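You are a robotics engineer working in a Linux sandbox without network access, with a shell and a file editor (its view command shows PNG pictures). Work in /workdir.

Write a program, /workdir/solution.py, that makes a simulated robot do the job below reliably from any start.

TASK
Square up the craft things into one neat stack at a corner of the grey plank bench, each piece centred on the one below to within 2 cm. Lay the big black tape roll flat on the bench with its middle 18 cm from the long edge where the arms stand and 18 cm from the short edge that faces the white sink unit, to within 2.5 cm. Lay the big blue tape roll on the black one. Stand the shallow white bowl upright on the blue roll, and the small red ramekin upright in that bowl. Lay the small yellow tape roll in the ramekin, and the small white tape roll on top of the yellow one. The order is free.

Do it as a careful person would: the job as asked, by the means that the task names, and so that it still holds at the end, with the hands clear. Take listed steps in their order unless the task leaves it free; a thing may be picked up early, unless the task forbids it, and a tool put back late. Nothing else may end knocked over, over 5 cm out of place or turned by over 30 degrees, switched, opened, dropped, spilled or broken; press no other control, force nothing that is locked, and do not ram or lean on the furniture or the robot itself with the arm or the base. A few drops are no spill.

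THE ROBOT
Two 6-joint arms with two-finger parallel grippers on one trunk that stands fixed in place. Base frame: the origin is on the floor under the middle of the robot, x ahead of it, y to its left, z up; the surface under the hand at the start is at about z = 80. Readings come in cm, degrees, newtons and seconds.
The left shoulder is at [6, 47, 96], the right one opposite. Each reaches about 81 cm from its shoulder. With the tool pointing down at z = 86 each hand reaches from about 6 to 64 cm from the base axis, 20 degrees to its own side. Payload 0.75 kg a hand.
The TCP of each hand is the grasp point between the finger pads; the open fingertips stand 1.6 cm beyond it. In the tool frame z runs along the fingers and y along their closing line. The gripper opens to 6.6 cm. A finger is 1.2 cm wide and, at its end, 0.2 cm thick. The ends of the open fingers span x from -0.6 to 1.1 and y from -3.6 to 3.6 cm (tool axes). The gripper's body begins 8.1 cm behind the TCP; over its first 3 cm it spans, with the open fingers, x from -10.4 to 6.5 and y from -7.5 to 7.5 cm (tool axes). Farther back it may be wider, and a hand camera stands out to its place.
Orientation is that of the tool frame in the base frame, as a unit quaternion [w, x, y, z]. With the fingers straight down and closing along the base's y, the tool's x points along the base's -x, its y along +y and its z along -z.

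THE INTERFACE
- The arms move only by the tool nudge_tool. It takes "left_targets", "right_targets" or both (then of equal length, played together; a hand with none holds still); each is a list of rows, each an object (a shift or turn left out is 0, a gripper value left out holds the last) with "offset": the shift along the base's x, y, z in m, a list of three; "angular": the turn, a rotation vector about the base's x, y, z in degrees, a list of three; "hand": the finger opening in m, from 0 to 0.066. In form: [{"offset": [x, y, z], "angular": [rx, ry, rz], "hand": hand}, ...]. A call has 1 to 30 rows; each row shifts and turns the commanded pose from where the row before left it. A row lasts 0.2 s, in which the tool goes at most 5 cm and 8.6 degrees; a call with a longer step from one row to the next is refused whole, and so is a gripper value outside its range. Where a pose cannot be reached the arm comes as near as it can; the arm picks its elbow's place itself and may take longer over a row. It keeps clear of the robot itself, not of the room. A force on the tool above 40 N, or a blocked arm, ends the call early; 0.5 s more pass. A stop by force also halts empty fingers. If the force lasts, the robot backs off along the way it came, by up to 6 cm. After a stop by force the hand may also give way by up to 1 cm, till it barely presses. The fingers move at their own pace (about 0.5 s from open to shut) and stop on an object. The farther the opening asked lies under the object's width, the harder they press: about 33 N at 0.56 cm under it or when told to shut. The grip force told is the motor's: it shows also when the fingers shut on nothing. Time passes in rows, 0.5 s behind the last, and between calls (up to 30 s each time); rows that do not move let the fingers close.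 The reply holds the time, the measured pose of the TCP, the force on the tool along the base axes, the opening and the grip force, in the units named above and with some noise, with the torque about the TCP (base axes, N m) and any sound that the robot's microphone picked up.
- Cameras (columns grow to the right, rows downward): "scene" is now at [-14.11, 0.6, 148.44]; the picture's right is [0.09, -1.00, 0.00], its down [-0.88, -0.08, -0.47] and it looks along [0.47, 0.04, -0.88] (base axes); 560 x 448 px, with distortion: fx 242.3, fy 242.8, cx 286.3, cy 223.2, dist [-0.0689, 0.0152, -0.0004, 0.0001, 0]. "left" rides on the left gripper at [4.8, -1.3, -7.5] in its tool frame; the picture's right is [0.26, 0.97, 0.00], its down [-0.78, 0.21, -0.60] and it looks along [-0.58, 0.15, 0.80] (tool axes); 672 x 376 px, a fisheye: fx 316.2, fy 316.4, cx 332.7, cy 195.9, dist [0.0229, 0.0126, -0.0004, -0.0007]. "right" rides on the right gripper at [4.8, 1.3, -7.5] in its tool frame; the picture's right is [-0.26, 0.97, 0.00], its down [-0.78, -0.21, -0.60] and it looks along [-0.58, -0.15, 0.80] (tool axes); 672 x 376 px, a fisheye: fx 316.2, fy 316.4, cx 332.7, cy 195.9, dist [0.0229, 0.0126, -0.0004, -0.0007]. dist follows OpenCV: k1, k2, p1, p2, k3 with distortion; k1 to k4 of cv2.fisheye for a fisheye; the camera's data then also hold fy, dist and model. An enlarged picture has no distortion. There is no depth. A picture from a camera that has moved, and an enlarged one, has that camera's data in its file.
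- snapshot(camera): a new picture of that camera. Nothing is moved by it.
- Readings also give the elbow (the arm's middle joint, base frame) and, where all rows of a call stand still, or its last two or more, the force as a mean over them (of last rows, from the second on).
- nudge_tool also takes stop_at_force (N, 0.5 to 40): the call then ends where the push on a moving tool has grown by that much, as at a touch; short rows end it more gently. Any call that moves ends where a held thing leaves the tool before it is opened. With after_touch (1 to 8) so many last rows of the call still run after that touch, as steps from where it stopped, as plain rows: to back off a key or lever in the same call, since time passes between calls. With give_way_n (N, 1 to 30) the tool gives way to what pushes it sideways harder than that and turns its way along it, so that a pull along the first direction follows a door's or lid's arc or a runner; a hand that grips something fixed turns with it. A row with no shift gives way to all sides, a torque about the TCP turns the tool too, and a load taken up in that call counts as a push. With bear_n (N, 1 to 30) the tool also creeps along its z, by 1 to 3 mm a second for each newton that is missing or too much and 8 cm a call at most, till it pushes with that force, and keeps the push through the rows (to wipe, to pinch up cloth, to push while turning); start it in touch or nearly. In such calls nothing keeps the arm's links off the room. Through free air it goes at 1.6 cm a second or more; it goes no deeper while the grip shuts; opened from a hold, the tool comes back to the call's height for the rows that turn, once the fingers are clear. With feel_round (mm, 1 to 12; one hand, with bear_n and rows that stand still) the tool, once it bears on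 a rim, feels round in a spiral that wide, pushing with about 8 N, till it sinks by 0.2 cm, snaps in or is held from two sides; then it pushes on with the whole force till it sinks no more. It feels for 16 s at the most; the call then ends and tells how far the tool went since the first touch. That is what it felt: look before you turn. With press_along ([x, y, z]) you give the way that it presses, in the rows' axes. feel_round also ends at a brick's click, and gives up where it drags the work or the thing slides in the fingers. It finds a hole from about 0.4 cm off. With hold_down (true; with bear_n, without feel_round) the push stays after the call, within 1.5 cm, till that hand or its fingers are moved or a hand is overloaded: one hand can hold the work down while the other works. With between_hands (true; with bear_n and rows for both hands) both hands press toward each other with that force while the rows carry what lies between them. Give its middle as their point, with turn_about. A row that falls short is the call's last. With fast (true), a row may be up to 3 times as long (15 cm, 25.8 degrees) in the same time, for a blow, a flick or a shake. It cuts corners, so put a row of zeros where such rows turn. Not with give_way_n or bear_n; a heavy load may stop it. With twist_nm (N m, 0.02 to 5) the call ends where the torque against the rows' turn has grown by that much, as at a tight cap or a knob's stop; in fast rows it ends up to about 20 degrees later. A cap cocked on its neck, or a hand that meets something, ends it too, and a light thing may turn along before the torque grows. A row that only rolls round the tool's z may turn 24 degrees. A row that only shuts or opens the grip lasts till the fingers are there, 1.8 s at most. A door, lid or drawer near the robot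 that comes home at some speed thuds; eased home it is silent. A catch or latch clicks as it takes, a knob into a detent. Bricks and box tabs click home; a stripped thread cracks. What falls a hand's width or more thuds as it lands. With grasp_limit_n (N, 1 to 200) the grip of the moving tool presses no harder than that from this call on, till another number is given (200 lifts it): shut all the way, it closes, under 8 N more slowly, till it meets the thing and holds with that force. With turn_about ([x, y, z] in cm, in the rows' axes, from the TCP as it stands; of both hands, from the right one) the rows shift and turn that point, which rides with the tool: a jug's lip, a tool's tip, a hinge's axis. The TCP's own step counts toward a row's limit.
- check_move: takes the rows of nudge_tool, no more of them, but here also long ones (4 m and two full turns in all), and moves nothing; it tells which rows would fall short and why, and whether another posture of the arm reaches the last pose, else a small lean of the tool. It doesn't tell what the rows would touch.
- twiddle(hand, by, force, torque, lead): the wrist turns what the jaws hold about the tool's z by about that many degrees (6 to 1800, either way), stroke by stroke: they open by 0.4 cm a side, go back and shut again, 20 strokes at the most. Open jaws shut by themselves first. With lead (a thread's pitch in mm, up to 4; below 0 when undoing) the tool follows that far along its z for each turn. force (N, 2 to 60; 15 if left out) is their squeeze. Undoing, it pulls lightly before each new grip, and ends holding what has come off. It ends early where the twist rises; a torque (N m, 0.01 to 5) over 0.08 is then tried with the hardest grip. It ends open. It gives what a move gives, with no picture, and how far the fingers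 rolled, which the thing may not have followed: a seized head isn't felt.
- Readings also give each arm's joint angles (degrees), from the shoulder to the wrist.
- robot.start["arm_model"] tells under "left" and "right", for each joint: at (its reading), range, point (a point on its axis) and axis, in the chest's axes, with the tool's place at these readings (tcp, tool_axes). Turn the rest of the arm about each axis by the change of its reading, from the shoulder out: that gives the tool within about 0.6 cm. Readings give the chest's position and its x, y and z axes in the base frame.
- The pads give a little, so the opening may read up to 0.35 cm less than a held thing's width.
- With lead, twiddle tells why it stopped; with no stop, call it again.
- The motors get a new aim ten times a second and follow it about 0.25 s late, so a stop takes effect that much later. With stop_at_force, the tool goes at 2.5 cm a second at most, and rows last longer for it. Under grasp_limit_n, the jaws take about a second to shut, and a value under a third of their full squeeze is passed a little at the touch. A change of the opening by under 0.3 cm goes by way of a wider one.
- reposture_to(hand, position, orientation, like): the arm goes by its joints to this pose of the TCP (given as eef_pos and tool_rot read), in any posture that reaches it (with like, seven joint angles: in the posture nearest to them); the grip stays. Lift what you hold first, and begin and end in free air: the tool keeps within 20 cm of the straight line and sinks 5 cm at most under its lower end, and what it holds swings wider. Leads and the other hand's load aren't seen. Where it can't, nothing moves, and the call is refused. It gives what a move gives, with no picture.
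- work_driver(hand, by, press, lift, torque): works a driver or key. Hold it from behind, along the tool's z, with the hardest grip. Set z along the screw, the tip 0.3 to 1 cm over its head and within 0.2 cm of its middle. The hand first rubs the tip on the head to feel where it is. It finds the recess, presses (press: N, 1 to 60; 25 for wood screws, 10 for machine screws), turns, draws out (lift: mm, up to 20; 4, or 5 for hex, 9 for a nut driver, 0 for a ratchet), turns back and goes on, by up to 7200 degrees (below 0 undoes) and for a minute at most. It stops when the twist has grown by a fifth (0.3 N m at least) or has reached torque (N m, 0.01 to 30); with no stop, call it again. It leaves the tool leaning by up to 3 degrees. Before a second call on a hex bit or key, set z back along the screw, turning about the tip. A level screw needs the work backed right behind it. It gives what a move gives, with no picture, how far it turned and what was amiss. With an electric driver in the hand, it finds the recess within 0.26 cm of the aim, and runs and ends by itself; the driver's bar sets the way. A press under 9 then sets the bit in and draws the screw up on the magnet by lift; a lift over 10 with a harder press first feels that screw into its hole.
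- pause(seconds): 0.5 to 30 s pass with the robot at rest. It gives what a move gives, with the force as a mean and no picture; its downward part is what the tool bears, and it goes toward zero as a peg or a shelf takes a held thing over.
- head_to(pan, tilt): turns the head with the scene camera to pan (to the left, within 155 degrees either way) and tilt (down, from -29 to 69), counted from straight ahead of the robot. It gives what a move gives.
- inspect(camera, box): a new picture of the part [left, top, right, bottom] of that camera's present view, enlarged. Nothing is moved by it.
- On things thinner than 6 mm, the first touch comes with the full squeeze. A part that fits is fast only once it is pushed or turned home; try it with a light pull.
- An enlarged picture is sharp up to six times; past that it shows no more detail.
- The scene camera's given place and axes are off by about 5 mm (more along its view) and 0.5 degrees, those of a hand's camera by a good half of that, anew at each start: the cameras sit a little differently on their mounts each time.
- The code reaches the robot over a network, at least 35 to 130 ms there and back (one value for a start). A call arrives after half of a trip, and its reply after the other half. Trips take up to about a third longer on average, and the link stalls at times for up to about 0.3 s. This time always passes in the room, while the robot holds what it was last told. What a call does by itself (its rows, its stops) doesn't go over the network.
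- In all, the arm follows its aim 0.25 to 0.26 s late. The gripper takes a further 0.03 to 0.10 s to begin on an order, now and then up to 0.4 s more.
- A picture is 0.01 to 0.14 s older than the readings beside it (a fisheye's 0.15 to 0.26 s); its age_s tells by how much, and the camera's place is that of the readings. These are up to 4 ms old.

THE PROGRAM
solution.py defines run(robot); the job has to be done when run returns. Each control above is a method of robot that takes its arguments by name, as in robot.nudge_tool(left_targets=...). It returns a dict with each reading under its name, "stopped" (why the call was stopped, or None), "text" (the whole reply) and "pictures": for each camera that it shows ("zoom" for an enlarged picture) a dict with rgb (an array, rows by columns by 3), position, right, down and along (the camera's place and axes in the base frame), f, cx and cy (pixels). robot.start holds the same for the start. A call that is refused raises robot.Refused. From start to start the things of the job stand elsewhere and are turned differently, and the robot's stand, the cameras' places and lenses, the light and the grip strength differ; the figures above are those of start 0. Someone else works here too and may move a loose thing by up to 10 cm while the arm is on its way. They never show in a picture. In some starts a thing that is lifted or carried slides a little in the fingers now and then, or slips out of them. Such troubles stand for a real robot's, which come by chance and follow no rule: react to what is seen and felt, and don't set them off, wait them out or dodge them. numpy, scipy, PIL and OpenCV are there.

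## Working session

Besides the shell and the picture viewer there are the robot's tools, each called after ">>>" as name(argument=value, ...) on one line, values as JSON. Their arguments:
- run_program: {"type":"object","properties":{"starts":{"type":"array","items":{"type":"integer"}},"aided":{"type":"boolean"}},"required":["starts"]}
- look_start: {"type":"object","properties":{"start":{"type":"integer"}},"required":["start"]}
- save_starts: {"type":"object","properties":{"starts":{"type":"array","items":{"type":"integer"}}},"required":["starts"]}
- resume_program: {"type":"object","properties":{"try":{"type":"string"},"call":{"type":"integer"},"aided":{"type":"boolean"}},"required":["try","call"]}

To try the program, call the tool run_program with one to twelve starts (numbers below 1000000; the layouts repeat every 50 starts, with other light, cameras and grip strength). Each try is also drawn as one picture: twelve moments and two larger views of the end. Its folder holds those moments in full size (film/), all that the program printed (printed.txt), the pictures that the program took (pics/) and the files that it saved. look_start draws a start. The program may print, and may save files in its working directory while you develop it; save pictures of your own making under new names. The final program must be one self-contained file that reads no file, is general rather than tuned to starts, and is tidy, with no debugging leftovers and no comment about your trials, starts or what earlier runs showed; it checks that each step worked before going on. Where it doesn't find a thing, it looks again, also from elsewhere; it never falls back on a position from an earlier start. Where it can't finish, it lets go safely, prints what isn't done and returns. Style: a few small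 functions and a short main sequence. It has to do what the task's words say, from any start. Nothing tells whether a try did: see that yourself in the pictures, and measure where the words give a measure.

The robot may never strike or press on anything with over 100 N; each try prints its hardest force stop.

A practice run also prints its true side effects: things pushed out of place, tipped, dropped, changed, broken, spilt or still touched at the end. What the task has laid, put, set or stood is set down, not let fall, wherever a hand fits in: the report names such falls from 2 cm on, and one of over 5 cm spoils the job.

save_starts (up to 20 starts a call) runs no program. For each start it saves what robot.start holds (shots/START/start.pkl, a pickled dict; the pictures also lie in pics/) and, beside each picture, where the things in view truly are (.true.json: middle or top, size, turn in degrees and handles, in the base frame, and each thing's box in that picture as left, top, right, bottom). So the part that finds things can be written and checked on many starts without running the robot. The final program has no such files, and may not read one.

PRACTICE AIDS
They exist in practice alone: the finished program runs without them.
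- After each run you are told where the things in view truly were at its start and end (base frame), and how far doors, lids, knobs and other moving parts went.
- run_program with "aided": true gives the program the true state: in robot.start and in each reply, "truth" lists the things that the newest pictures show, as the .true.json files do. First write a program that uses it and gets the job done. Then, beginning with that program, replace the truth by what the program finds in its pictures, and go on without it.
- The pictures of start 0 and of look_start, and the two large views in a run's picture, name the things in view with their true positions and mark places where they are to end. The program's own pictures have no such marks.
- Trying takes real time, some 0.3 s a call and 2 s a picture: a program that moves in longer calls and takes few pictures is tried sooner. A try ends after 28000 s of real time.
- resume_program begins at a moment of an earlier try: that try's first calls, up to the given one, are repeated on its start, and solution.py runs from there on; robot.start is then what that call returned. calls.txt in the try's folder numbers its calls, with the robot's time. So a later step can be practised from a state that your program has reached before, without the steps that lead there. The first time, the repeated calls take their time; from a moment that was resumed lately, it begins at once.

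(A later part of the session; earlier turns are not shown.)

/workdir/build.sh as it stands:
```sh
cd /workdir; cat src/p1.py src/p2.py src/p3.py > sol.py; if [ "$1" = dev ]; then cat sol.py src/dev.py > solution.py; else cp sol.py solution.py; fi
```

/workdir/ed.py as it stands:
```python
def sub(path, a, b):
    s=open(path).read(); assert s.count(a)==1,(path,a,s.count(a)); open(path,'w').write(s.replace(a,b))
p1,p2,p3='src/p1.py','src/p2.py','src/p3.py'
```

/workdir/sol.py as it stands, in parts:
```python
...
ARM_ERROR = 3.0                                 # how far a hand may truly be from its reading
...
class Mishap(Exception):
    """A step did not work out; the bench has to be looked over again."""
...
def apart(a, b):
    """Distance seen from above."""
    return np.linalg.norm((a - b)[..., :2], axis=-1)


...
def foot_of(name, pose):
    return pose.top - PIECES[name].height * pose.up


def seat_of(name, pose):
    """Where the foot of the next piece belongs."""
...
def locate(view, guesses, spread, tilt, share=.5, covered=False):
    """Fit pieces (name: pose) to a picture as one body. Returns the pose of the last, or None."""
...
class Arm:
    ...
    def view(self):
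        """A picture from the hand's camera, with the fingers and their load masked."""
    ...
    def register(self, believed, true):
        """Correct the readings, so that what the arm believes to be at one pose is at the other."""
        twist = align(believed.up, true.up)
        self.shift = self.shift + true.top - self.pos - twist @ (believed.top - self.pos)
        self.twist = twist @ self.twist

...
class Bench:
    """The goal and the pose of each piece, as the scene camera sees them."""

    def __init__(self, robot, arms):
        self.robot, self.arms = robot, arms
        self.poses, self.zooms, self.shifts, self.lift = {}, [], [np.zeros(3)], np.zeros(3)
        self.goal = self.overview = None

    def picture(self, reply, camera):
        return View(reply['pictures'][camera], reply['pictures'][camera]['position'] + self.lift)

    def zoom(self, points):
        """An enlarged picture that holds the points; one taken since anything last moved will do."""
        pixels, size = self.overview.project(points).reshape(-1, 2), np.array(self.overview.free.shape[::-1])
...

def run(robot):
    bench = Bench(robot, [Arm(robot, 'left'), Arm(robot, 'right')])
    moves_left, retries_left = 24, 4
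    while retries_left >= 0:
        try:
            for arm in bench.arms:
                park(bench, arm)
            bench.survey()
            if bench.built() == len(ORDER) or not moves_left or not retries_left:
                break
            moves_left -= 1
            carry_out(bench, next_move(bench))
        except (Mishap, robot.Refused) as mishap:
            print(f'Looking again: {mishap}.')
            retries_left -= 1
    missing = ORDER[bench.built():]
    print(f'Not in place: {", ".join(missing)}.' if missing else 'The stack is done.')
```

>>> run_program(starts=[351,353,354,370,371,372,373,376,377,378,379,380])

```text
start 351: the program ran to its end; ended at 295 s after 203 calls; force stops 0; side effects: none; picture: runs/027_start351/film.png
truly, at the start (base frame, cm): duct tape middle [42.4, 6.1, 82.4], turned -179.0 degrees; bench top top [62.5, 62.0, 80.0], turned -90.0 degrees; masking tape middle [57.5, -11.1, 81.2], turned -41.0 degrees; shallow bowl middle [55.2, 22.2, 82.2], turned 80.0 degrees; ramekin middle [63.7, 4.5, 82.3], turned -46.0 degrees; dish top [55.2, 22.2, 80.5], turned 80.0 degrees; insulating tape middle [23.7, 20.8, 80.9], turned -113.0 degrees; insulating tape middle [38.1, -12.4, 80.9], turned 172.0 degrees
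truly, at the end (base frame, cm): duct tape middle [38.4, -0.1, 82.4], turned -170.0 degrees; bench top top [62.5, 62.0, 80.0], turned -90.0 degrees; masking tape middle [38.4, 0.0, 86.0], turned 10.0 degrees; shallow bowl middle [38.6, -0.1, 89.5], turned 61.0 degrees; ramekin middle [37.7, -0.5, 90.1], turned -100.0 degrees; dish top [38.6, -0.1, 87.8], turned 61.0 degrees; insulating tape middle [37.5, -0.4, 89.5], turned -116.0 degrees; ramekin top [37.7, -0.5, 88.6], turned -100.0 degrees; insulating tape middle [37.5, -0.6, 91.4], turned 148.0 degrees
truly, parts that move: air pump dial turns from 0 (shut) to 90 (open) degrees: 0 at the start, 0 to 0 on the way, 0 at the end
The stack is done.
blaL10 bluR20 whiR0* bowL10 ramL45 yelL10 whiR10

start 353: the program ran to its end; ended at 294 s after 214 calls; force stops 0; side effects: none; picture: runs/027_start353/film.png
truly, at the start (base frame, cm): duct tape middle [32.4, -2.3, 82.4], turned -9.0 degrees; bench top top [62.5, 47.0, 80.0], turned -90.0 degrees; masking tape middle [58.3, -23.3, 81.2], turned 161.0 degrees; shallow bowl middle [57.3, 9.1, 82.2], turned -16.0 degrees; ramekin middle [63.5, -7.9, 82.3], turned -76.0 degrees; dish top [57.3, 9.1, 80.5], turned -16.0 degrees; insulating tape middle [42.9, 15.6, 80.9], turned 112.0 degrees; ramekin top [63.5, -7.9, 80.8], turned -76.0 degrees; insulating tape middle [28.3, -29.9, 80.9], turned -177.0 degrees
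truly, at the end (base frame, cm): duct tape middle [38.3, -14.7, 82.4], turned -27.0 degrees; bench top top [62.5, 47.0, 80.0], turned -90.0 degrees; masking tape middle [38.2, -14.8, 86.0], turned -160.0 degrees; shallow bowl middle [38.6, -14.9, 89.5], turned -15.0 degrees; ramekin middle [38.2, -14.8, 90.1], turned -38.0 degrees; dish top [38.6, -14.9, 87.8], turned -15.0 degrees; insulating tape middle [38.0, -14.6, 89.5], turned 49.0 degrees; ramekin top [38.2, -14.8, 88.6], turned -38.0 degrees; insulating tape middle [38.2, -14.7, 91.4], turned -138.0 degrees
truly, parts that move: air pump dial turns from 0 (shut) to 90 (open) degrees: 0 at the start, 0 to 0 on the way, 0 at the end
The stack is done.
blaR0 bluR5 bowL35 ramR35 yelL0* yelR0 whiR0

start 354: the program ran to its end; ended at 250 s after 177 calls; force stops 0; side effects: none; picture: runs/027_start354/film.png
truly, at the start (base frame, cm): duct tape middle [36.0, 14.0, 82.4], turned -90.0 degrees; bench top top [62.5, 62.0, 80.0], turned -90.0 degrees; masking tape middle [55.2, -10.3, 81.2], turned 88.0 degrees; shallow bowl middle [64.1, 24.3, 82.2], turned 53.0 degrees; ramekin middle [57.5, 4.6, 82.3], turned -112.0 degrees; dish top [64.1, 24.3, 80.5], turned 53.0 degrees; insulating tape middle [31.5, 30.4, 80.9], turned 9.0 degrees; ramekin top [57.5, 4.6, 80.8], turned -112.0 degrees; insulating tape middle [38.4, -14.4, 80.9], turned 161.0 degrees
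truly, at the end (base frame, cm): duct tape middle [38.6, -0.4, 82.4], turned -99.0 degrees; bench top top [62.5, 62.0, 80.0], turned -90.0 degrees; masking tape middle [38.5, -0.3, 86.0], turned 127.0 degrees; shallow bowl middle [38.6, -0.3, 89.5], turned 0.0 degrees; ramekin middle [38.2, -0.4, 90.1], turned -161.0 degrees; dish top [38.6, -0.3, 87.8], turned 0.0 degrees; insulating tape middle [38.0, -0.4, 89.5], turned -13.0 degrees; ramekin top [38.2, -0.4, 88.6], turned -161.0 degrees; insulating tape middle [38.2, -0.6, 91.4], turned 173.0 degrees
truly, parts that move: air pump dial turns from 0 (shut) to 90 (open) degrees: 0 at the start, 0 to 0 on the way, 0 at the end
The stack is done.
blaL10 bluR15 bowL10 ramL30 yelL10 whiR10

start 370: the program ran to its end; ended at 322 s after 230 calls; force stops 0; side effects: none; picture: runs/027_start370/film.png
truly, at the start (base frame, cm): duct tape middle [30.3, -3.0, 82.4], turned 170.0 degrees; bench top top [62.5, 52.0, 80.0], turned -90.0 degrees; masking tape middle [62.6, -18.5, 81.2], turned 91.0 degrees; shallow bowl middle [52.0, 15.3, 82.2], turned -12.0 degrees; ramekin middle [57.4, -3.4, 82.3], turned -134.0 degrees; dish top [52.0, 15.3, 80.5], turned -12.0 degrees; insulating tape middle [37.0, 24.0, 80.9], turned -118.0 degrees; ramekin top [57.4, -3.4, 80.8], turned -134.0 degrees; insulating tape middle [33.1, -23.6, 80.9], turned 12.0 degrees
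truly, at the end (base frame, cm): duct tape middle [38.5, -9.8, 82.4], turned 154.0 degrees; bench top top [62.5, 52.0, 80.0], turned -90.0 degrees; masking tape middle [38.2, -9.6, 86.0], turned 141.0 degrees; shallow bowl middle [38.5, -9.7, 89.5], turned 5.0 degrees; ramekin middle [38.1, -9.6, 90.1], turned -84.0 degrees; dish top [38.5, -9.7, 87.8], turned 5.0 degrees; insulating tape middle [38.0, -9.5, 89.5], turned 168.0 degrees; ramekin top [38.1, -9.6, 88.6], turned -84.0 degrees; insulating tape middle [38.1, -9.5, 91.4], turned 34.0 degrees
truly, parts that move: air pump dial turns from 0 (shut) to 90 (open) degrees: 0 at the start, 0 to 0 on the way, 0 at the end
STOPPED place c113 (right hand): the held thing left the tool; the comma
Trying again: the ramekin slipped out of the fingers.
The stack is done.
blaR0 bluR20 bowL20 ramR35 ramR25 yelL0* yelR0 whiR5

start 371: the program ran to its end; ended at 309 s after 226 calls; force stops 0; side effects: none; picture: runs/027_start371/film.png
truly, at the start (base frame, cm): duct tape middle [36.0, -1.0, 82.4], turned -90.0 degrees; bench top top [62.5, 47.0, 80.0], turned -90.0 degrees; masking tape middle [58.2, -26.9, 81.2], turned 87.0 degrees; shallow bowl middle [60.7, 9.9, 82.2], turned 117.0 degrees; ramekin middle [65.9, -11.8, 82.3], turned -23.0 degrees; dish top [60.7, 9.9, 80.5], turned 117.0 degrees; insulating tape middle [38.0, 14.1, 80.9], turned 168.0 degrees; ramekin top [65.9, -11.8, 80.8], turned -23.0 degrees; insulating tape middle [30.0, -29.5, 80.9], turned -149.0 degrees
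truly, at the end (base frame, cm): duct tape middle [38.4, -14.8, 82.4], turned -106.0 degrees; bench top top [62.5, 47.0, 80.0], turned -90.0 degrees; masking tape middle [38.2, -14.6, 86.0], turned 118.0 degrees; shallow bowl middle [38.2, -14.8, 89.5], turned 116.0 degrees; ramekin middle [38.1, -14.6, 90.1], turned 28.0 degrees; dish top [38.2, -14.8, 87.8], turned 116.0 degrees; insulating tape middle [38.1, -14.3, 89.5], turned 97.0 degrees; ramekin top [38.1, -14.6, 88.6], turned 28.0 degrees; insulating tape middle [38.0, -14.3, 91.4], turned -109.0 degrees
truly, parts that move: air pump dial turns from 0 (shut) to 90 (open) degrees: 0 at the start, 0 to 0 on the way, 0 at the end
Trying again: the black roll is not where it was.
The stack is done.
blaR5 blaR15 bluR5 bowL30 ramR40 yelL0* yelR0 whiR0

start 372: the program ran to its end; ended at 300 s after 205 calls; force stops 0; side effects: none; picture: runs/027_start372/film.png
truly, at the start (base frame, cm): duct tape middle [30.1, 6.6, 82.4], turned -138.0 degrees; bench top top [62.5, 57.0, 80.0], turned -90.0 degrees; masking tape middle [58.8, -13.3, 81.2], turned 2.0 degrees; shallow bowl middle [59.1, 24.5, 82.2], turned -91.0 degrees; ramekin middle [54.6, 8.3, 82.3], turned 64.0 degrees; dish top [59.1, 24.5, 80.5], turned -91.0 degrees; insulating tape middle [42.5, 32.8, 80.9], turned -21.0 degrees; ramekin top [54.6, 8.3, 80.8], turned 64.0 degrees; insulating tape middle [39.1, -19.4, 80.9], turned -166.0 degrees
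truly, at the end (base frame, cm): duct tape middle [38.5, -5.1, 82.4], turned -141.0 degrees; bench top top [62.5, 57.0, 80.0], turned -90.0 degrees; masking tape middle [38.5, -5.1, 86.0], turned 52.0 degrees; shallow bowl middle [38.9, -5.4, 89.5], turned -96.0 degrees; ramekin middle [38.9, -5.8, 90.1], turned 59.0 degrees; dish top [38.9, -5.4, 87.8], turned -96.0 degrees; insulating tape middle [38.9, -5.8, 89.5], turned -155.0 degrees; ramekin top [38.9, -5.8, 88.6], turned 59.0 degrees; insulating tape middle [39.1, -5.5, 91.4], turned -154.0 degrees
truly, parts that move: air pump dial turns from 0 (shut) to 90 (open) degrees: 0 at the start, 0 to 0 on the way, 0 at the end
The stack is done.
blaR10 bluR20 bowL15 ramL25 yelL5* yelR5 whiR10

start 373: the program ran to its end; ended at 279 s after 203 calls; force stops 0; side effects: none; picture: runs/027_start373/film.png
truly, at the start (base frame, cm): duct tape middle [35.2, 1.2, 82.4], turned -171.0 degrees; bench top top [62.5, 57.0, 80.0], turned -90.0 degrees; masking tape middle [53.5, -14.9, 81.2], turned -90.0 degrees; shallow bowl middle [52.6, 24.8, 82.2], turned 175.0 degrees; ramekin middle [66.0, -9.2, 82.3], turned -8.0 degrees; dish top [52.6, 24.8, 80.5], turned 175.0 degrees; insulating tape middle [37.5, 30.8, 80.9], turned 94.0 degrees; insulating tape middle [30.1, -20.1, 80.9], turned -155.0 degrees
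truly, at the end (base frame, cm): duct tape middle [38.4, -5.1, 82.4], turned -160.0 degrees; bench top top [62.5, 57.0, 80.0], turned -90.0 degrees; masking tape middle [38.4, -4.9, 86.0], turned -61.0 degrees; shallow bowl middle [38.6, -5.2, 89.5], turned -155.0 degrees; ramekin middle [38.4, -5.2, 90.1], turned 43.0 degrees; dish top [38.6, -5.2, 87.8], turned -155.0 degrees; insulating tape middle [38.2, -5.2, 89.5], turned -37.0 degrees; ramekin top [38.4, -5.2, 88.6], turned 43.0 degrees; insulating tape middle [38.2, -5.2, 91.4], turned -127.0 degrees
truly, parts that move: air pump dial turns from 0 (shut) to 90 (open) degrees: 0 at the start, 0 to 0 on the way, 0 at the end
The stack is done.
blaR10 bluR10 bowL10 ramR40 yelL5* yelR5 whiR5

start 376: the program ran to its end; ended at 246 s after 182 calls; force stops 0; side effects: none; picture: runs/027_start376/film.png
truly, at the start (base frame, cm): duct tape middle [25.6, 15.6, 82.4], turned -43.0 degrees; bench top top [62.5, 62.0, 80.0], turned -90.0 degrees; masking tape middle [53.5, -9.9, 81.2], turned -90.0 degrees; shallow bowl middle [52.9, 21.5, 82.2], turned -90.0 degrees; ramekin middle [67.3, 12.6, 82.3], turned 55.0 degrees; dish top [52.9, 21.5, 80.5], turned -90.0 degrees; insulating tape middle [32.8, 31.5, 80.9], turned 150.0 degrees; insulating tape middle [35.3, -15.2, 80.9], turned -103.0 degrees
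truly, at the end (base frame, cm): duct tape middle [38.2, 0.1, 82.4], turned -41.0 degrees; bench top top [62.5, 62.0, 80.0], turned -90.0 degrees; masking tape middle [38.0, 0.0, 86.0], turned -57.0 degrees; shallow bowl middle [38.6, -0.3, 89.5], turned -103.0 degrees; ramekin middle [37.9, -0.4, 90.1], turned -11.0 degrees; dish top [38.6, -0.3, 87.8], turned -103.0 degrees; insulating tape middle [37.8, -0.4, 89.5], turned 123.0 degrees; ramekin top [37.9, -0.4, 88.6], turned -11.0 degrees; insulating tape middle [37.9, -0.3, 91.4], turned -81.0 degrees
truly, parts that move: air pump dial turns from 0 (shut) to 90 (open) degrees: 0 at the start, 0 to 0 on the way, 0 at the end
The stack is done.
blaL10 bluR15 bowL10 ramL40 yelL10 whiR10

start 377: the program ran to its end; ended at 343 s after 253 calls; force stops 0; side effects: none; picture: runs/027_start377/film.png
truly, at the start (base frame, cm): duct tape middle [36.0, 9.0, 82.4], turned -90.0 degrees; bench top top [62.5, 57.0, 80.0], turned -90.0 degrees; masking tape middle [58.6, -17.1, 81.2], turned -98.0 degrees; shallow bowl middle [52.9, 16.5, 82.2], turned -90.0 degrees; ramekin middle [50.1, 2.2, 82.3], turned -84.0 degrees; dish top [52.9, 16.5, 80.5], turned -90.0 degrees; insulating tape middle [46.2, 30.1, 80.9], turned -34.0 degrees; ramekin top [50.1, 2.2, 80.8], turned -84.0 degrees; insulating tape middle [33.1, -16.7, 80.9], turned 141.0 degrees
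truly, at the end (base frame, cm): duct tape middle [38.7, -5.4, 82.4], turned -82.0 degrees; bench top top [62.5, 57.0, 80.0], turned -90.0 degrees; masking tape middle [38.5, -5.4, 86.0], turned -42.0 degrees; shallow bowl middle [38.8, -5.7, 89.5], turned -84.0 degrees; ramekin middle [38.6, -5.7, 90.1], turned -84.0 degrees; dish top [38.8, -5.7, 87.8], turned -84.0 degrees; insulating tape middle [38.5, -5.7, 89.5], turned -162.0 degrees; ramekin top [38.6, -5.7, 88.6], turned -84.0 degrees; insulating tape middle [38.4, -5.9, 91.4], turned 109.0 degrees
truly, parts that move: air pump dial turns from 0 (shut) to 90 (open) degrees: 0 at the start, 0 to 0 on the way, 0 at the end
Trying again: the black roll is not where it was.
The stack is done.
blaL15 blaL25 bluR15 whiR0* bowL15 ramL30 yelL5* yelR5 whiR5

start 378: the program ran to its end; ended at 333 s after 237 calls; force stops 0; side effects: none; picture: runs/027_start378/film.png
truly, at the start (base frame, cm): duct tape middle [34.7, -6.6, 82.4], turned 117.0 degrees; bench top top [62.5, 47.0, 80.0], turned -90.0 degrees; masking tape middle [55.5, -27.2, 81.2], turned 176.0 degrees; shallow bowl middle [55.8, 6.7, 82.2], turned -91.0 degrees; ramekin middle [62.8, -10.7, 82.3], turned -90.0 degrees; dish top [55.8, 6.7, 80.5], turned -91.0 degrees; insulating tape middle [36.9, 9.9, 80.9], turned -165.0 degrees; insulating tape middle [38.1, -28.5, 80.9], turned -180.0 degrees
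truly, at the end (base frame, cm): duct tape middle [38.5, -14.9, 82.4], turned 110.0 degrees; bench top top [62.5, 47.0, 80.0], turned -90.0 degrees; masking tape middle [38.2, -14.8, 86.0], turned -146.0 degrees; shallow bowl middle [38.2, -14.6, 89.5], turned -84.0 degrees; ramekin middle [37.5, -14.3, 90.1], turned -47.0 degrees; dish top [38.2, -14.6, 87.8], turned -84.0 degrees; insulating tape middle [37.4, -14.1, 89.5], turned -166.0 degrees; ramekin top [37.5, -14.3, 88.6], turned -47.0 degrees; insulating tape middle [37.7, -14.0, 91.4], turned -178.0 degrees
truly, parts that move: air pump dial turns from 0 (shut) to 90 (open) degrees: 0 at the start, 0 to 0 on the way, 0 at the end
Trying again: the blue roll is not where it was.
The stack is done.
blaR0 bluR0 bluR10 whiR0* bowL35 ramR30 yelL5* yelR5 whiR0

start 379: the program ran to its end; ended at 330 s after 231 calls; force stops 0; side effects: none; picture: runs/027_start379/film.png
truly, at the start (base frame, cm): duct tape middle [27.5, -7.5, 82.4], turned -10.0 degrees; bench top top [62.5, 47.0, 80.0], turned -90.0 degrees; masking tape middle [53.4, -23.9, 81.2], turned -178.0 degrees; shallow bowl middle [45.3, 5.2, 82.2], turned -81.0 degrees; ramekin middle [67.9, -11.9, 82.3], turned 13.0 degrees; dish top [45.3, 5.2, 80.5], turned -81.0 degrees; insulating tape middle [35.8, 21.5, 80.9], turned 137.0 degrees; ramekin top [67.9, -11.9, 80.8], turned 13.0 degrees; insulating tape middle [36.7, -26.6, 80.9], turned 98.0 degrees
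truly, at the end (base frame, cm): duct tape middle [38.6, -14.7, 82.4], turned -20.0 degrees; bench top top [62.5, 47.0, 80.0], turned -90.0 degrees; masking tape middle [38.3, -14.8, 86.0], turned -152.0 degrees; shallow bowl middle [38.4, -14.8, 89.5], turned -43.0 degrees; ramekin middle [38.1, -14.6, 90.1], turned 63.0 degrees; dish top [38.4, -14.8, 87.8], turned -43.0 degrees; insulating tape middle [38.2, -14.5, 89.5], turned 130.0 degrees; ramekin top [38.1, -14.6, 88.6], turned 63.0 degrees; insulating tape middle [38.1, -14.4, 91.4], turned 100.0 degrees
Trying again: the black roll is not where it was.
The stack is done.
blaR0 blaR10 bluR0 whiR0* bowR10 ramR40 yelL0* yelR10 whiR0

start 380: the program ran to its end; ended at 339 s after 240 calls; force stops 0; side effects: none; picture: runs/027_start380/film.png
truly, at the start (base frame, cm): duct tape middle [32.6, -3.3, 82.4], turned 76.0 degrees; bench top top [62.5, 52.0, 80.0], turned -90.0 degrees; masking tape middle [63.4, -20.8, 81.2], turned -12.0 degrees; shallow bowl middle [53.6, 14.3, 82.2], turned 171.0 degrees; ramekin middle [53.2, -6.7, 82.3], turned -59.0 degrees; dish top [53.6, 14.3, 80.5], turned 171.0 degrees; insulating tape middle [31.0, 25.9, 80.9], turned -111.0 degrees; ramekin top [53.2, -6.7, 80.8], turned -59.0 degrees; insulating tape middle [37.6, -23.1, 80.9], turned 2.0 degrees
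truly, at the end (base frame, cm): duct tape middle [38.6, -9.8, 82.4], turned 62.0 degrees; bench top top [62.5, 52.0, 80.0], turned -90.0 degrees; masking tape middle [38.5, -9.8, 86.0], turned 44.0 degrees; shallow bowl middle [38.8, -10.1, 89.5], turned -172.0 degrees; ramekin middle [38.3, -9.9, 90.1], turned -41.0 degrees; dish top [38.8, -10.1, 87.8], turned -172.0 degrees; insulating tape middle [38.2, -9.9, 89.5], turned -158.0 degrees; ramekin top [38.3, -9.9, 88.6], turned -41.0 degrees; insulating tape middle [38.3, -9.6, 91.4], turned -13.0 degrees
truly, parts that move: air pump dial turns from 0 (shut) to 90 (open) degrees: 0 at the start, 0 to 0 on the way, 0 at the end
Trying again: the yellow roll is not where it was.
The stack is done.
blaR0 bluR20 whiR0* bowL20 ramR20 yelL0* yelL0* yelR15 whiR0
```

View /workdir/runs/027_start370/film.png

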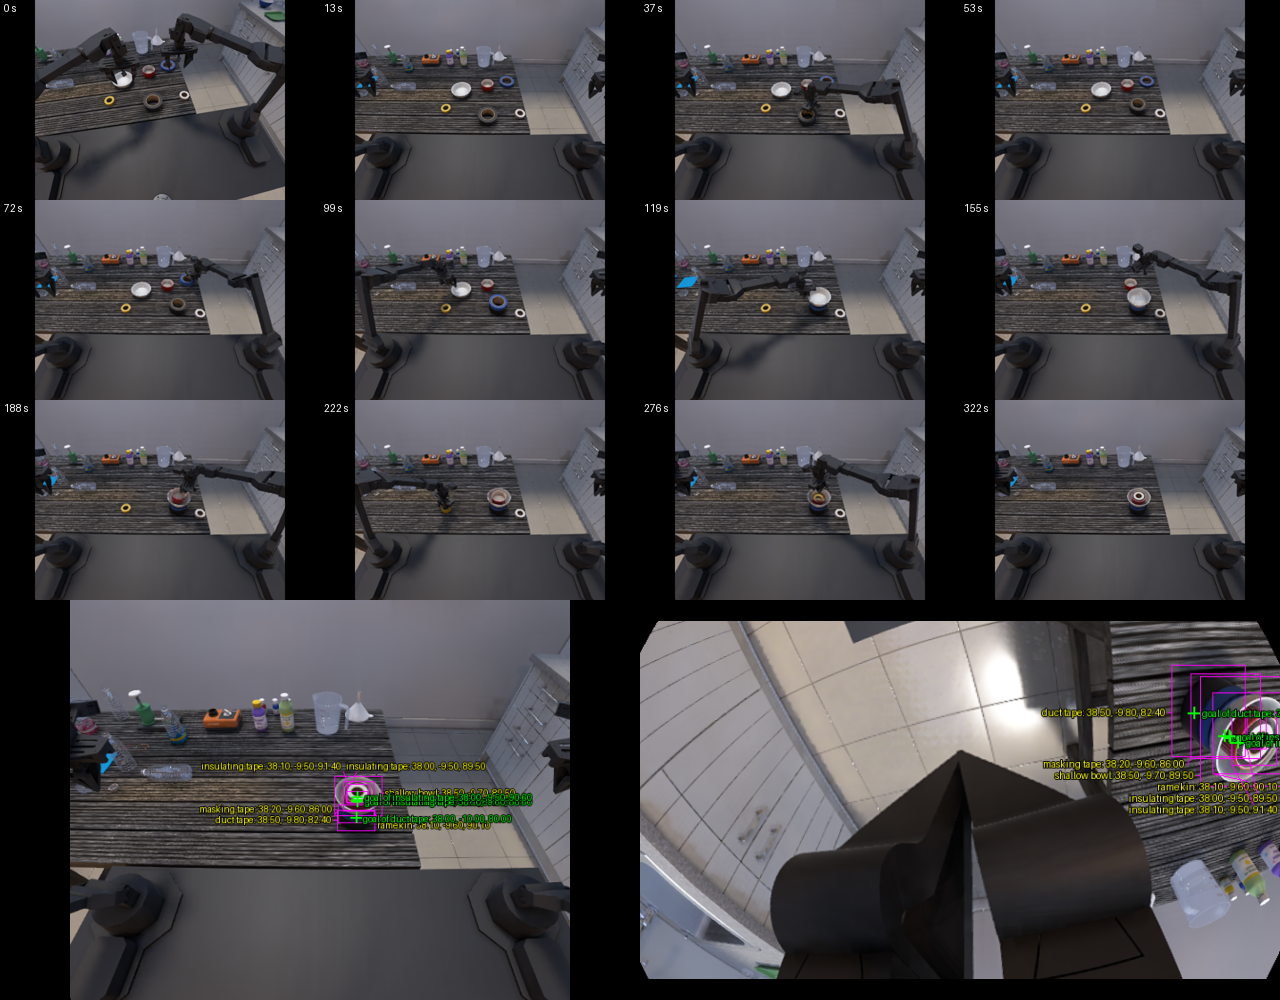

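```bash
cd /workdir && cp -r src src_v4 && sed -n 1,68p sol.py && sed -n '/^def wrist_is_free/,/^def plan_move/p' sol.py && sed -n '/^def park/,/^def line_up/p' sol.py
```

```text
"""Stack the tape rolls, the bowl and the ramekin at the corner of the plank bench.

Lengths are in cm and angles in degrees. Every piece is round, so its pose is the
middle of its top and its axis; both come from fitting its circular edges to a
picture. All places are kept in the scene camera's frame, and an arm is tied to
that frame afresh by a close look before each grasp and each release.
"""
from collections import namedtuple

import cv2
import numpy as np
from scipy.ndimage import median_filter, uniform_filter1d
from scipy.optimize import least_squares
from scipy.spatial.transform import Rotation as Rot

UP = np.array([0.0, 0.0, 1.0])
BENCH_Z = 80.0
CORNER_TO_GOAL = np.array([18.0, 18.0, 0.0])
UNDER_HEAD = np.array([-13.0, 0.0, BENCH_Z])

Pose = namedtuple('Pose', 'top up')
Outline = namedtuple('Outline', 'points out along step')
Move = namedtuple('Move', 'cost name arm grip origin pick_yaw target place_yaw')

# seat: how far over its foot the next piece rests. tint: range of log(green / blue).
# edges, the foot last: radius, depth under the top, colour inside minus outside, and where the edge shows,
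# as a range of how far that side faces the camera (outward over upward part of the line of sight).
Piece = namedtuple('Piece', 'radius height seat tint edges')
LIGHT, DARK, RED = (.33, .34, .33), (-.33, -.34, -.33), (1.5, -1, -.5)
ALL, NEAR = (-99, 99), (.08, 99)
PIECES = {
    'black roll': Piece(5.72, 4.8, 4.8, (-.24, .28), [
        (4.07, 0, (1.2, .3, -.9), ALL), (3.78, 0, DARK, ALL), (5.72, 0, LIGHT, NEAR), (5.72, 4.8, DARK, NEAR)]),
    'blue roll': Piece(5.6, 2.5, 2.5, (-9, -.24), [
        (4.11, 0, (1, 0, -1), ALL), (3.8, 0, DARK, ALL), (5.6, 0, (-.4, .2, .9), ALL), (5.6, 2.5, (-1, 0, 1), NEAR)]),
    'bowl': Piece(6.95, 4.3, 0.5, (-.24, .6), [
        (6.97, .07, LIGHT, ALL), (5.44, 3.85, LIGHT, (.5, 99))]),
    'ramekin': Piece(4.42, 4.6, 0.8, (-.24, 9), [
        (4.28, 0, (-.5, .7, .5), ALL), (4.5, .08, RED, (-.6, 0)), (4.21, 4.55, RED, NEAR)]),
    'yellow roll': Piece(3.1, 1.9, 1.9, (.28, 9), [
        (3.1, 0, (.5, .5, 0), ALL), (2.02, 0, (0, -1.5, .8), ALL), (1.72, 0, DARK, ALL)]),
    'white roll': Piece(3.1, 1.9, 1.9, (-.24, .28), [
        (3.1, 0, LIGHT, ALL), (2.02, 0, (.3, -.3, -1), ALL)]),
}
ORDER = list(PIECES)

# The big pieces are pinched by the wall; the small rolls are held by spreading the fingers in their core,
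# so that they fit into the ramekin. wall, depth: where the pads go. lean: the wall's slope.
# loose, tight: the openings asked. held: the range of the opening with the piece in hand.
Hold = namedtuple('Hold', 'wall depth lean loose tight held')
HOLDS = {
    'black roll': Hold(4.75, 2.2, 0, 4.2, 0, (1.3, 2.6)),
    'blue roll': Hold(4.7, 1.0, 0, 4.0, 0, (1.2, 2.5)),
    'bowl': Hold(6.25, 1.5, 17, 3.4, 0, (.15, 1.3)),
    'ramekin': Hold(4.15, 1.5, 0, 2.4, 0, (.2, 1.3)),
    'yellow roll': Hold(0, .6, 0, 0, 3.6, (.4, 2.8)),
    'white roll': Hold(0, .6, 0, 0, 3.6, (.4, 2.8)),
}

DOWN = np.diag([-1.0, 1.0, -1.0])               # the tool, pointing down
PAD = np.array([.42, 0, .8])                    # the middle of the pads, in the tool's axes
UPPER_ARM, FOREARM, WRIST = 30.6, 30.0, 19.97   # shoulder to elbow, to wrist, to TCP
REACH = 60.0                                    # shoulder to wrist, with the elbow still a little bent
ARM_ERROR = 3.0                                 # how far a hand may truly be from its reading

# The grasps to choose from: side of the piece, outward tilt of the tool, and heading from the shoulder's bearing.
SIDES, TILTS, YAWS = np.array([-1, 1]), np.arange(0, 66, 5), np.arange(-90, 91, 15)
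FLAT = 50
def wrist_is_free(arm, pose, wrist, axis):
    """Which grasps keep the wrist from going through straight: those that point lower than the forearm.

    Those tilted beyond FLAT point to one side of it instead, and only serve to fetch a far piece nearer.
    """
    forearm = unit(wrist - arm.elbow(wrist))
    bend = angle(forearm, axis)
    lower = (angle(UP, axis) > angle(UP, forearm) + 5) & (bend > 15) & (bend < 118)
    aside = SIDES[:, None, None] * (unit(np.cross(UP, forearm)) * axis).sum(-1) > .2
    return np.where(TILTS[:, None] > FLAT, aside & (pose.top[2] < BENCH_Z + 6), lower)


def grasp_costs(arm, name, pose, poses):
    """For each side and tilt, the cost of holding the piece at a pose with the best heading, and that heading.

    Costly are a stretched arm, little room round the hand, a turned or tilted tool, and a hand that hides its load.
    """
    yaws = bearing(arm, pose.top) + YAWS
    pos, rot = grasp_pose(name, pose, SIDES[:, None, None], TILTS[:, None], yaws)
    wrist = pos - WRIST * rot[..., 2]
    span = np.maximum(*(np.linalg.norm(wrist + lift * UP - arm.shoulder, axis=-1) for lift in (0, 6)))
    centres, radii = arm.body(pos, rot, HOLDS[name].loose)
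    room = (centres[..., 2] - radii - BENCH_Z)[..., radii > 1].min(-1) + 1
    for other, place in poses.items():
        if other != name and apart(place.top, pose.top) > 4:
            outside = np.stack([apart(centres, place.top) - PIECES[other].radius,
                                centres[..., 2] - summit(other, place)]).clip(0)
            room = np.minimum(room, (np.hypot(*outside) - radii).min(-1))
    hidden = 1 - unit((pos - pose.top)[..., :2]) @ unit((pose.top - UNDER_HEAD)[:2])
    cost = ((span - 55).clip(0) ** 2 / 6 + 8 * (span - 58.6).clip(0) + (3 - room).clip(0) ** 2 + (YAWS / 60) ** 2
            + ((TILTS[:, None] / 25) ** 2 + .7 * hidden if HOLDS[name].wall else (TILTS[:, None] / 9) ** 2))
    cost[(span > REACH - .2) | (room < .7) | ~wrist_is_free(arm, pose, wrist, rot[..., 2])] = np.inf
    return cost.min(-1), yaws[cost.argmin(-1)]


def plan_move(arms, name, origin, target, poses):
def park(bench, arm):
    """Take the hand up and out of the scene camera's way; lower and let go first of what it still holds."""
    if arm.load:
        arm.put_down()
    if not arm.parked:
        arm.rise(bench.poses)
        arm.twist = np.eye(3)
        for each in bench.arms:
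            each.shift = np.median(bench.shifts, axis=0)
        arm.travel(arm.shoulder + (15, 0, 15), DOWN, bench.poses)
        arm.parked = True


def pick(bench, move):
    """Look at a piece with the hand's camera, from afar and from close by, and take hold of it."""
    name, arm, pose, hold = move.name, move.arm, move.origin, HOLDS[move.name]
    pos, rot = grasp_pose(name, pose, *move.grip, move.pick_yaw)
    rim = max(other.top[2] for other in bench.poses.values() if apart(other.top, pose.top) < 4)
    above = pos + (hold.depth + 2 + rim - pose.top[2]) * pose.up

    def look(spread):
        seen = locate(arm.view(), {name: pose}, spread, 5)
        if seen:
            arm.register(seen, pose)
        if not seen or apart(arm.shift, 0) > ARM_ERROR + arm.setbacks[name].max():
            raise Mishap(f'the {name} is not where it was')

    arm.grip(6.6)
    arm.travel(pose.top - rot @ (-1.5, -.4 * hold.wall * move.grip[0], 8), rot, bench.poses)
    look((2.2, 2.2, 1.5))
    arm.travel(above + UP, rot, bench.poses)
    arm.settle(above, rot, .5)
    look((1, 1, .8))
    arm.grip(hold.loose)
    arm.settle(above, rot)
    if not arm.descend(pos, rot):
        raise Mishap(f'the fingers met something on their way to the {name}')
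    arm.settle(pos, rot, .37)
    arm.grip(hold.tight)
    if not arm.holds(name):
        raise Mishap(f'the fingers missed the {name}')
    arm.load, arm.in_hand = name, Pose((pose.top - pos) @ rot, pose.up @ rot)
    bench.shifts.append(arm.shift)


def line_up(bench, arm, under, spread):
```

```bash
cd /workdir && python - <<'E'
from ed import *
sub(p3,'''def pick(bench, move):
''','''def look(arm, name, pose, spread):
    """Tie the arm to the scene by where its camera sees a piece. A big correction is only trusted on a retry."""
    seen = locate(arm.view(), {name: pose}, spread, 5)
    if seen:
        arm.register(seen, pose)
    if not seen or apart(arm.shift, 0) > ARM_ERROR + arm.setbacks[name].max():
        raise Mishap(f'the {name} is not where it was')


def pick(bench, move):
''')
sub(p3,'''
    def look(spread):
        seen = locate(arm.view(), {name: pose}, spread, 5)
        if seen:
            arm.register(seen, pose)
        if not seen or apart(arm.shift, 0) > ARM_ERROR + arm.setbacks[name].max():
            raise Mishap(f'the {name} is not where it was')

''','')
sub(p3,"look((2.2, 2.2, 1.5))","look(arm, name, pose, (2.2, 2.2, 1.5))")
sub(p3,"look((1, 1, .8))","look(arm, name, pose, (1, 1, .8))")
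sub(p1,'''FLAT = 50
''','')
sub(p1,'''ARM_ERROR = 3.0                                 # how far a hand may truly be from its reading
''','''ARM_ERROR = 3.0                                 # how far a hand may truly be from its reading
FLAT = 50                                       # the most that the tool is tilted over the stack
''')
sub(p3,'''    """The goal and the pose of each piece, as the scene camera sees them."""
''','''    """The goal and the pose of each piece, as the scene camera sees them.

    lift corrects that camera's height; shifts are the corrections that the arms have needed so far.
    """
''')
sub(p3,'''def run(robot):
''','''def run(robot):
    """Look, move one piece, and look again, until the whole stack is seen to stand."""
''')
sub(p3,'''    return pose


# ---------------------------------------------------------------- handling''','''    return pose


# ---------------------------------------------------------------- handling''')
E
bash build.sh; cmp sol.py solution.py; awk 'length>120{print FILENAME": "FNR": "length}' solution.py; python -c "import solution"; grep -n "open(\|pickle\|truth\|print(\|aided" solution.py; grep -n -B3 "^# ----" solution.py | cut -c1-60; tail -42 solution.py; wc -l solution.py
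```

```text
873:        print(f'Trying again: {mishap}.')
895:            print(f'Looking again: {mishap}.')
898:    print(f'Not in place: {", ".join(missing)}.' if missing else 'The stack is done.')
72-    """A step did not work out; the bench has to be looke
73-
74-
75:# -------------------------------------------------------
--
164-    return [standing(name, 0 * UP)], [finished_stack(0 *
165-
166-
167:# ------------------------------------------------------
--
339-    return np.array([xs[i] - .1, ys[j] - .1, BENCH_Z])
340-
341-
342:# ------------------------------------------------------
--
522-        raise Mishap(f'the {self.side} arm was stopped o
523-
524-
525:# ------------------------------------------------------
--
630-    return move
631-
632-
633:# ------------------------------------------------------
--
772-    return pose
773-
774-
775:# ------------------------------------------------------

def check_base(bench, under):
    """Make sure by the foot of its upper big roll that the stack is still in its place."""
    for name in [name for name in ('blue roll', 'black roll') if name in under][:1]:
        if not bench.measure_foot(name, under[name]):
            raise Mishap(f'the {name} is not where it was')


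def carry_out(bench, move):
    """Make a move. If it fails, the piece goes back where it was, and that grasp is less welcome from then on."""
    arm = move.arm
    try:
        pick(bench, move)
        place(bench, move)
        bench.poses[move.name] = move.target
    except Mishap as mishap:
        print(f'Trying again: {mishap}.')
        arm.setbacks[move.name] += np.outer(SIDES == move.grip[0], abs(TILTS - move.grip[1]) <= 5)
        if arm.load:
            place(bench, move._replace(target=move.origin, place_yaw=move.pick_yaw))
        else:
            arm.grip(HOLDS[move.name].loose)


def run(robot):
    """Look, move one piece, and look again, until the whole stack is seen to stand."""
    bench = Bench(robot, [Arm(robot, 'left'), Arm(robot, 'right')])
    moves_left, retries_left = 24, 4
    while retries_left >= 0:
        try:
            for arm in bench.arms:
                park(bench, arm)
            bench.survey()
            if bench.built() == len(ORDER) or not moves_left or not retries_left:
                break
            moves_left -= 1
            carry_out(bench, next_move(bench))
        except (Mishap, robot.Refused) as mishap:
            print(f'Looking again: {mishap}.')
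            retries_left -= 1
    missing = ORDER[bench.built():]
    print(f'Not in place: {", ".join(missing)}.' if missing else 'The stack is done.')
898 solution.py
```

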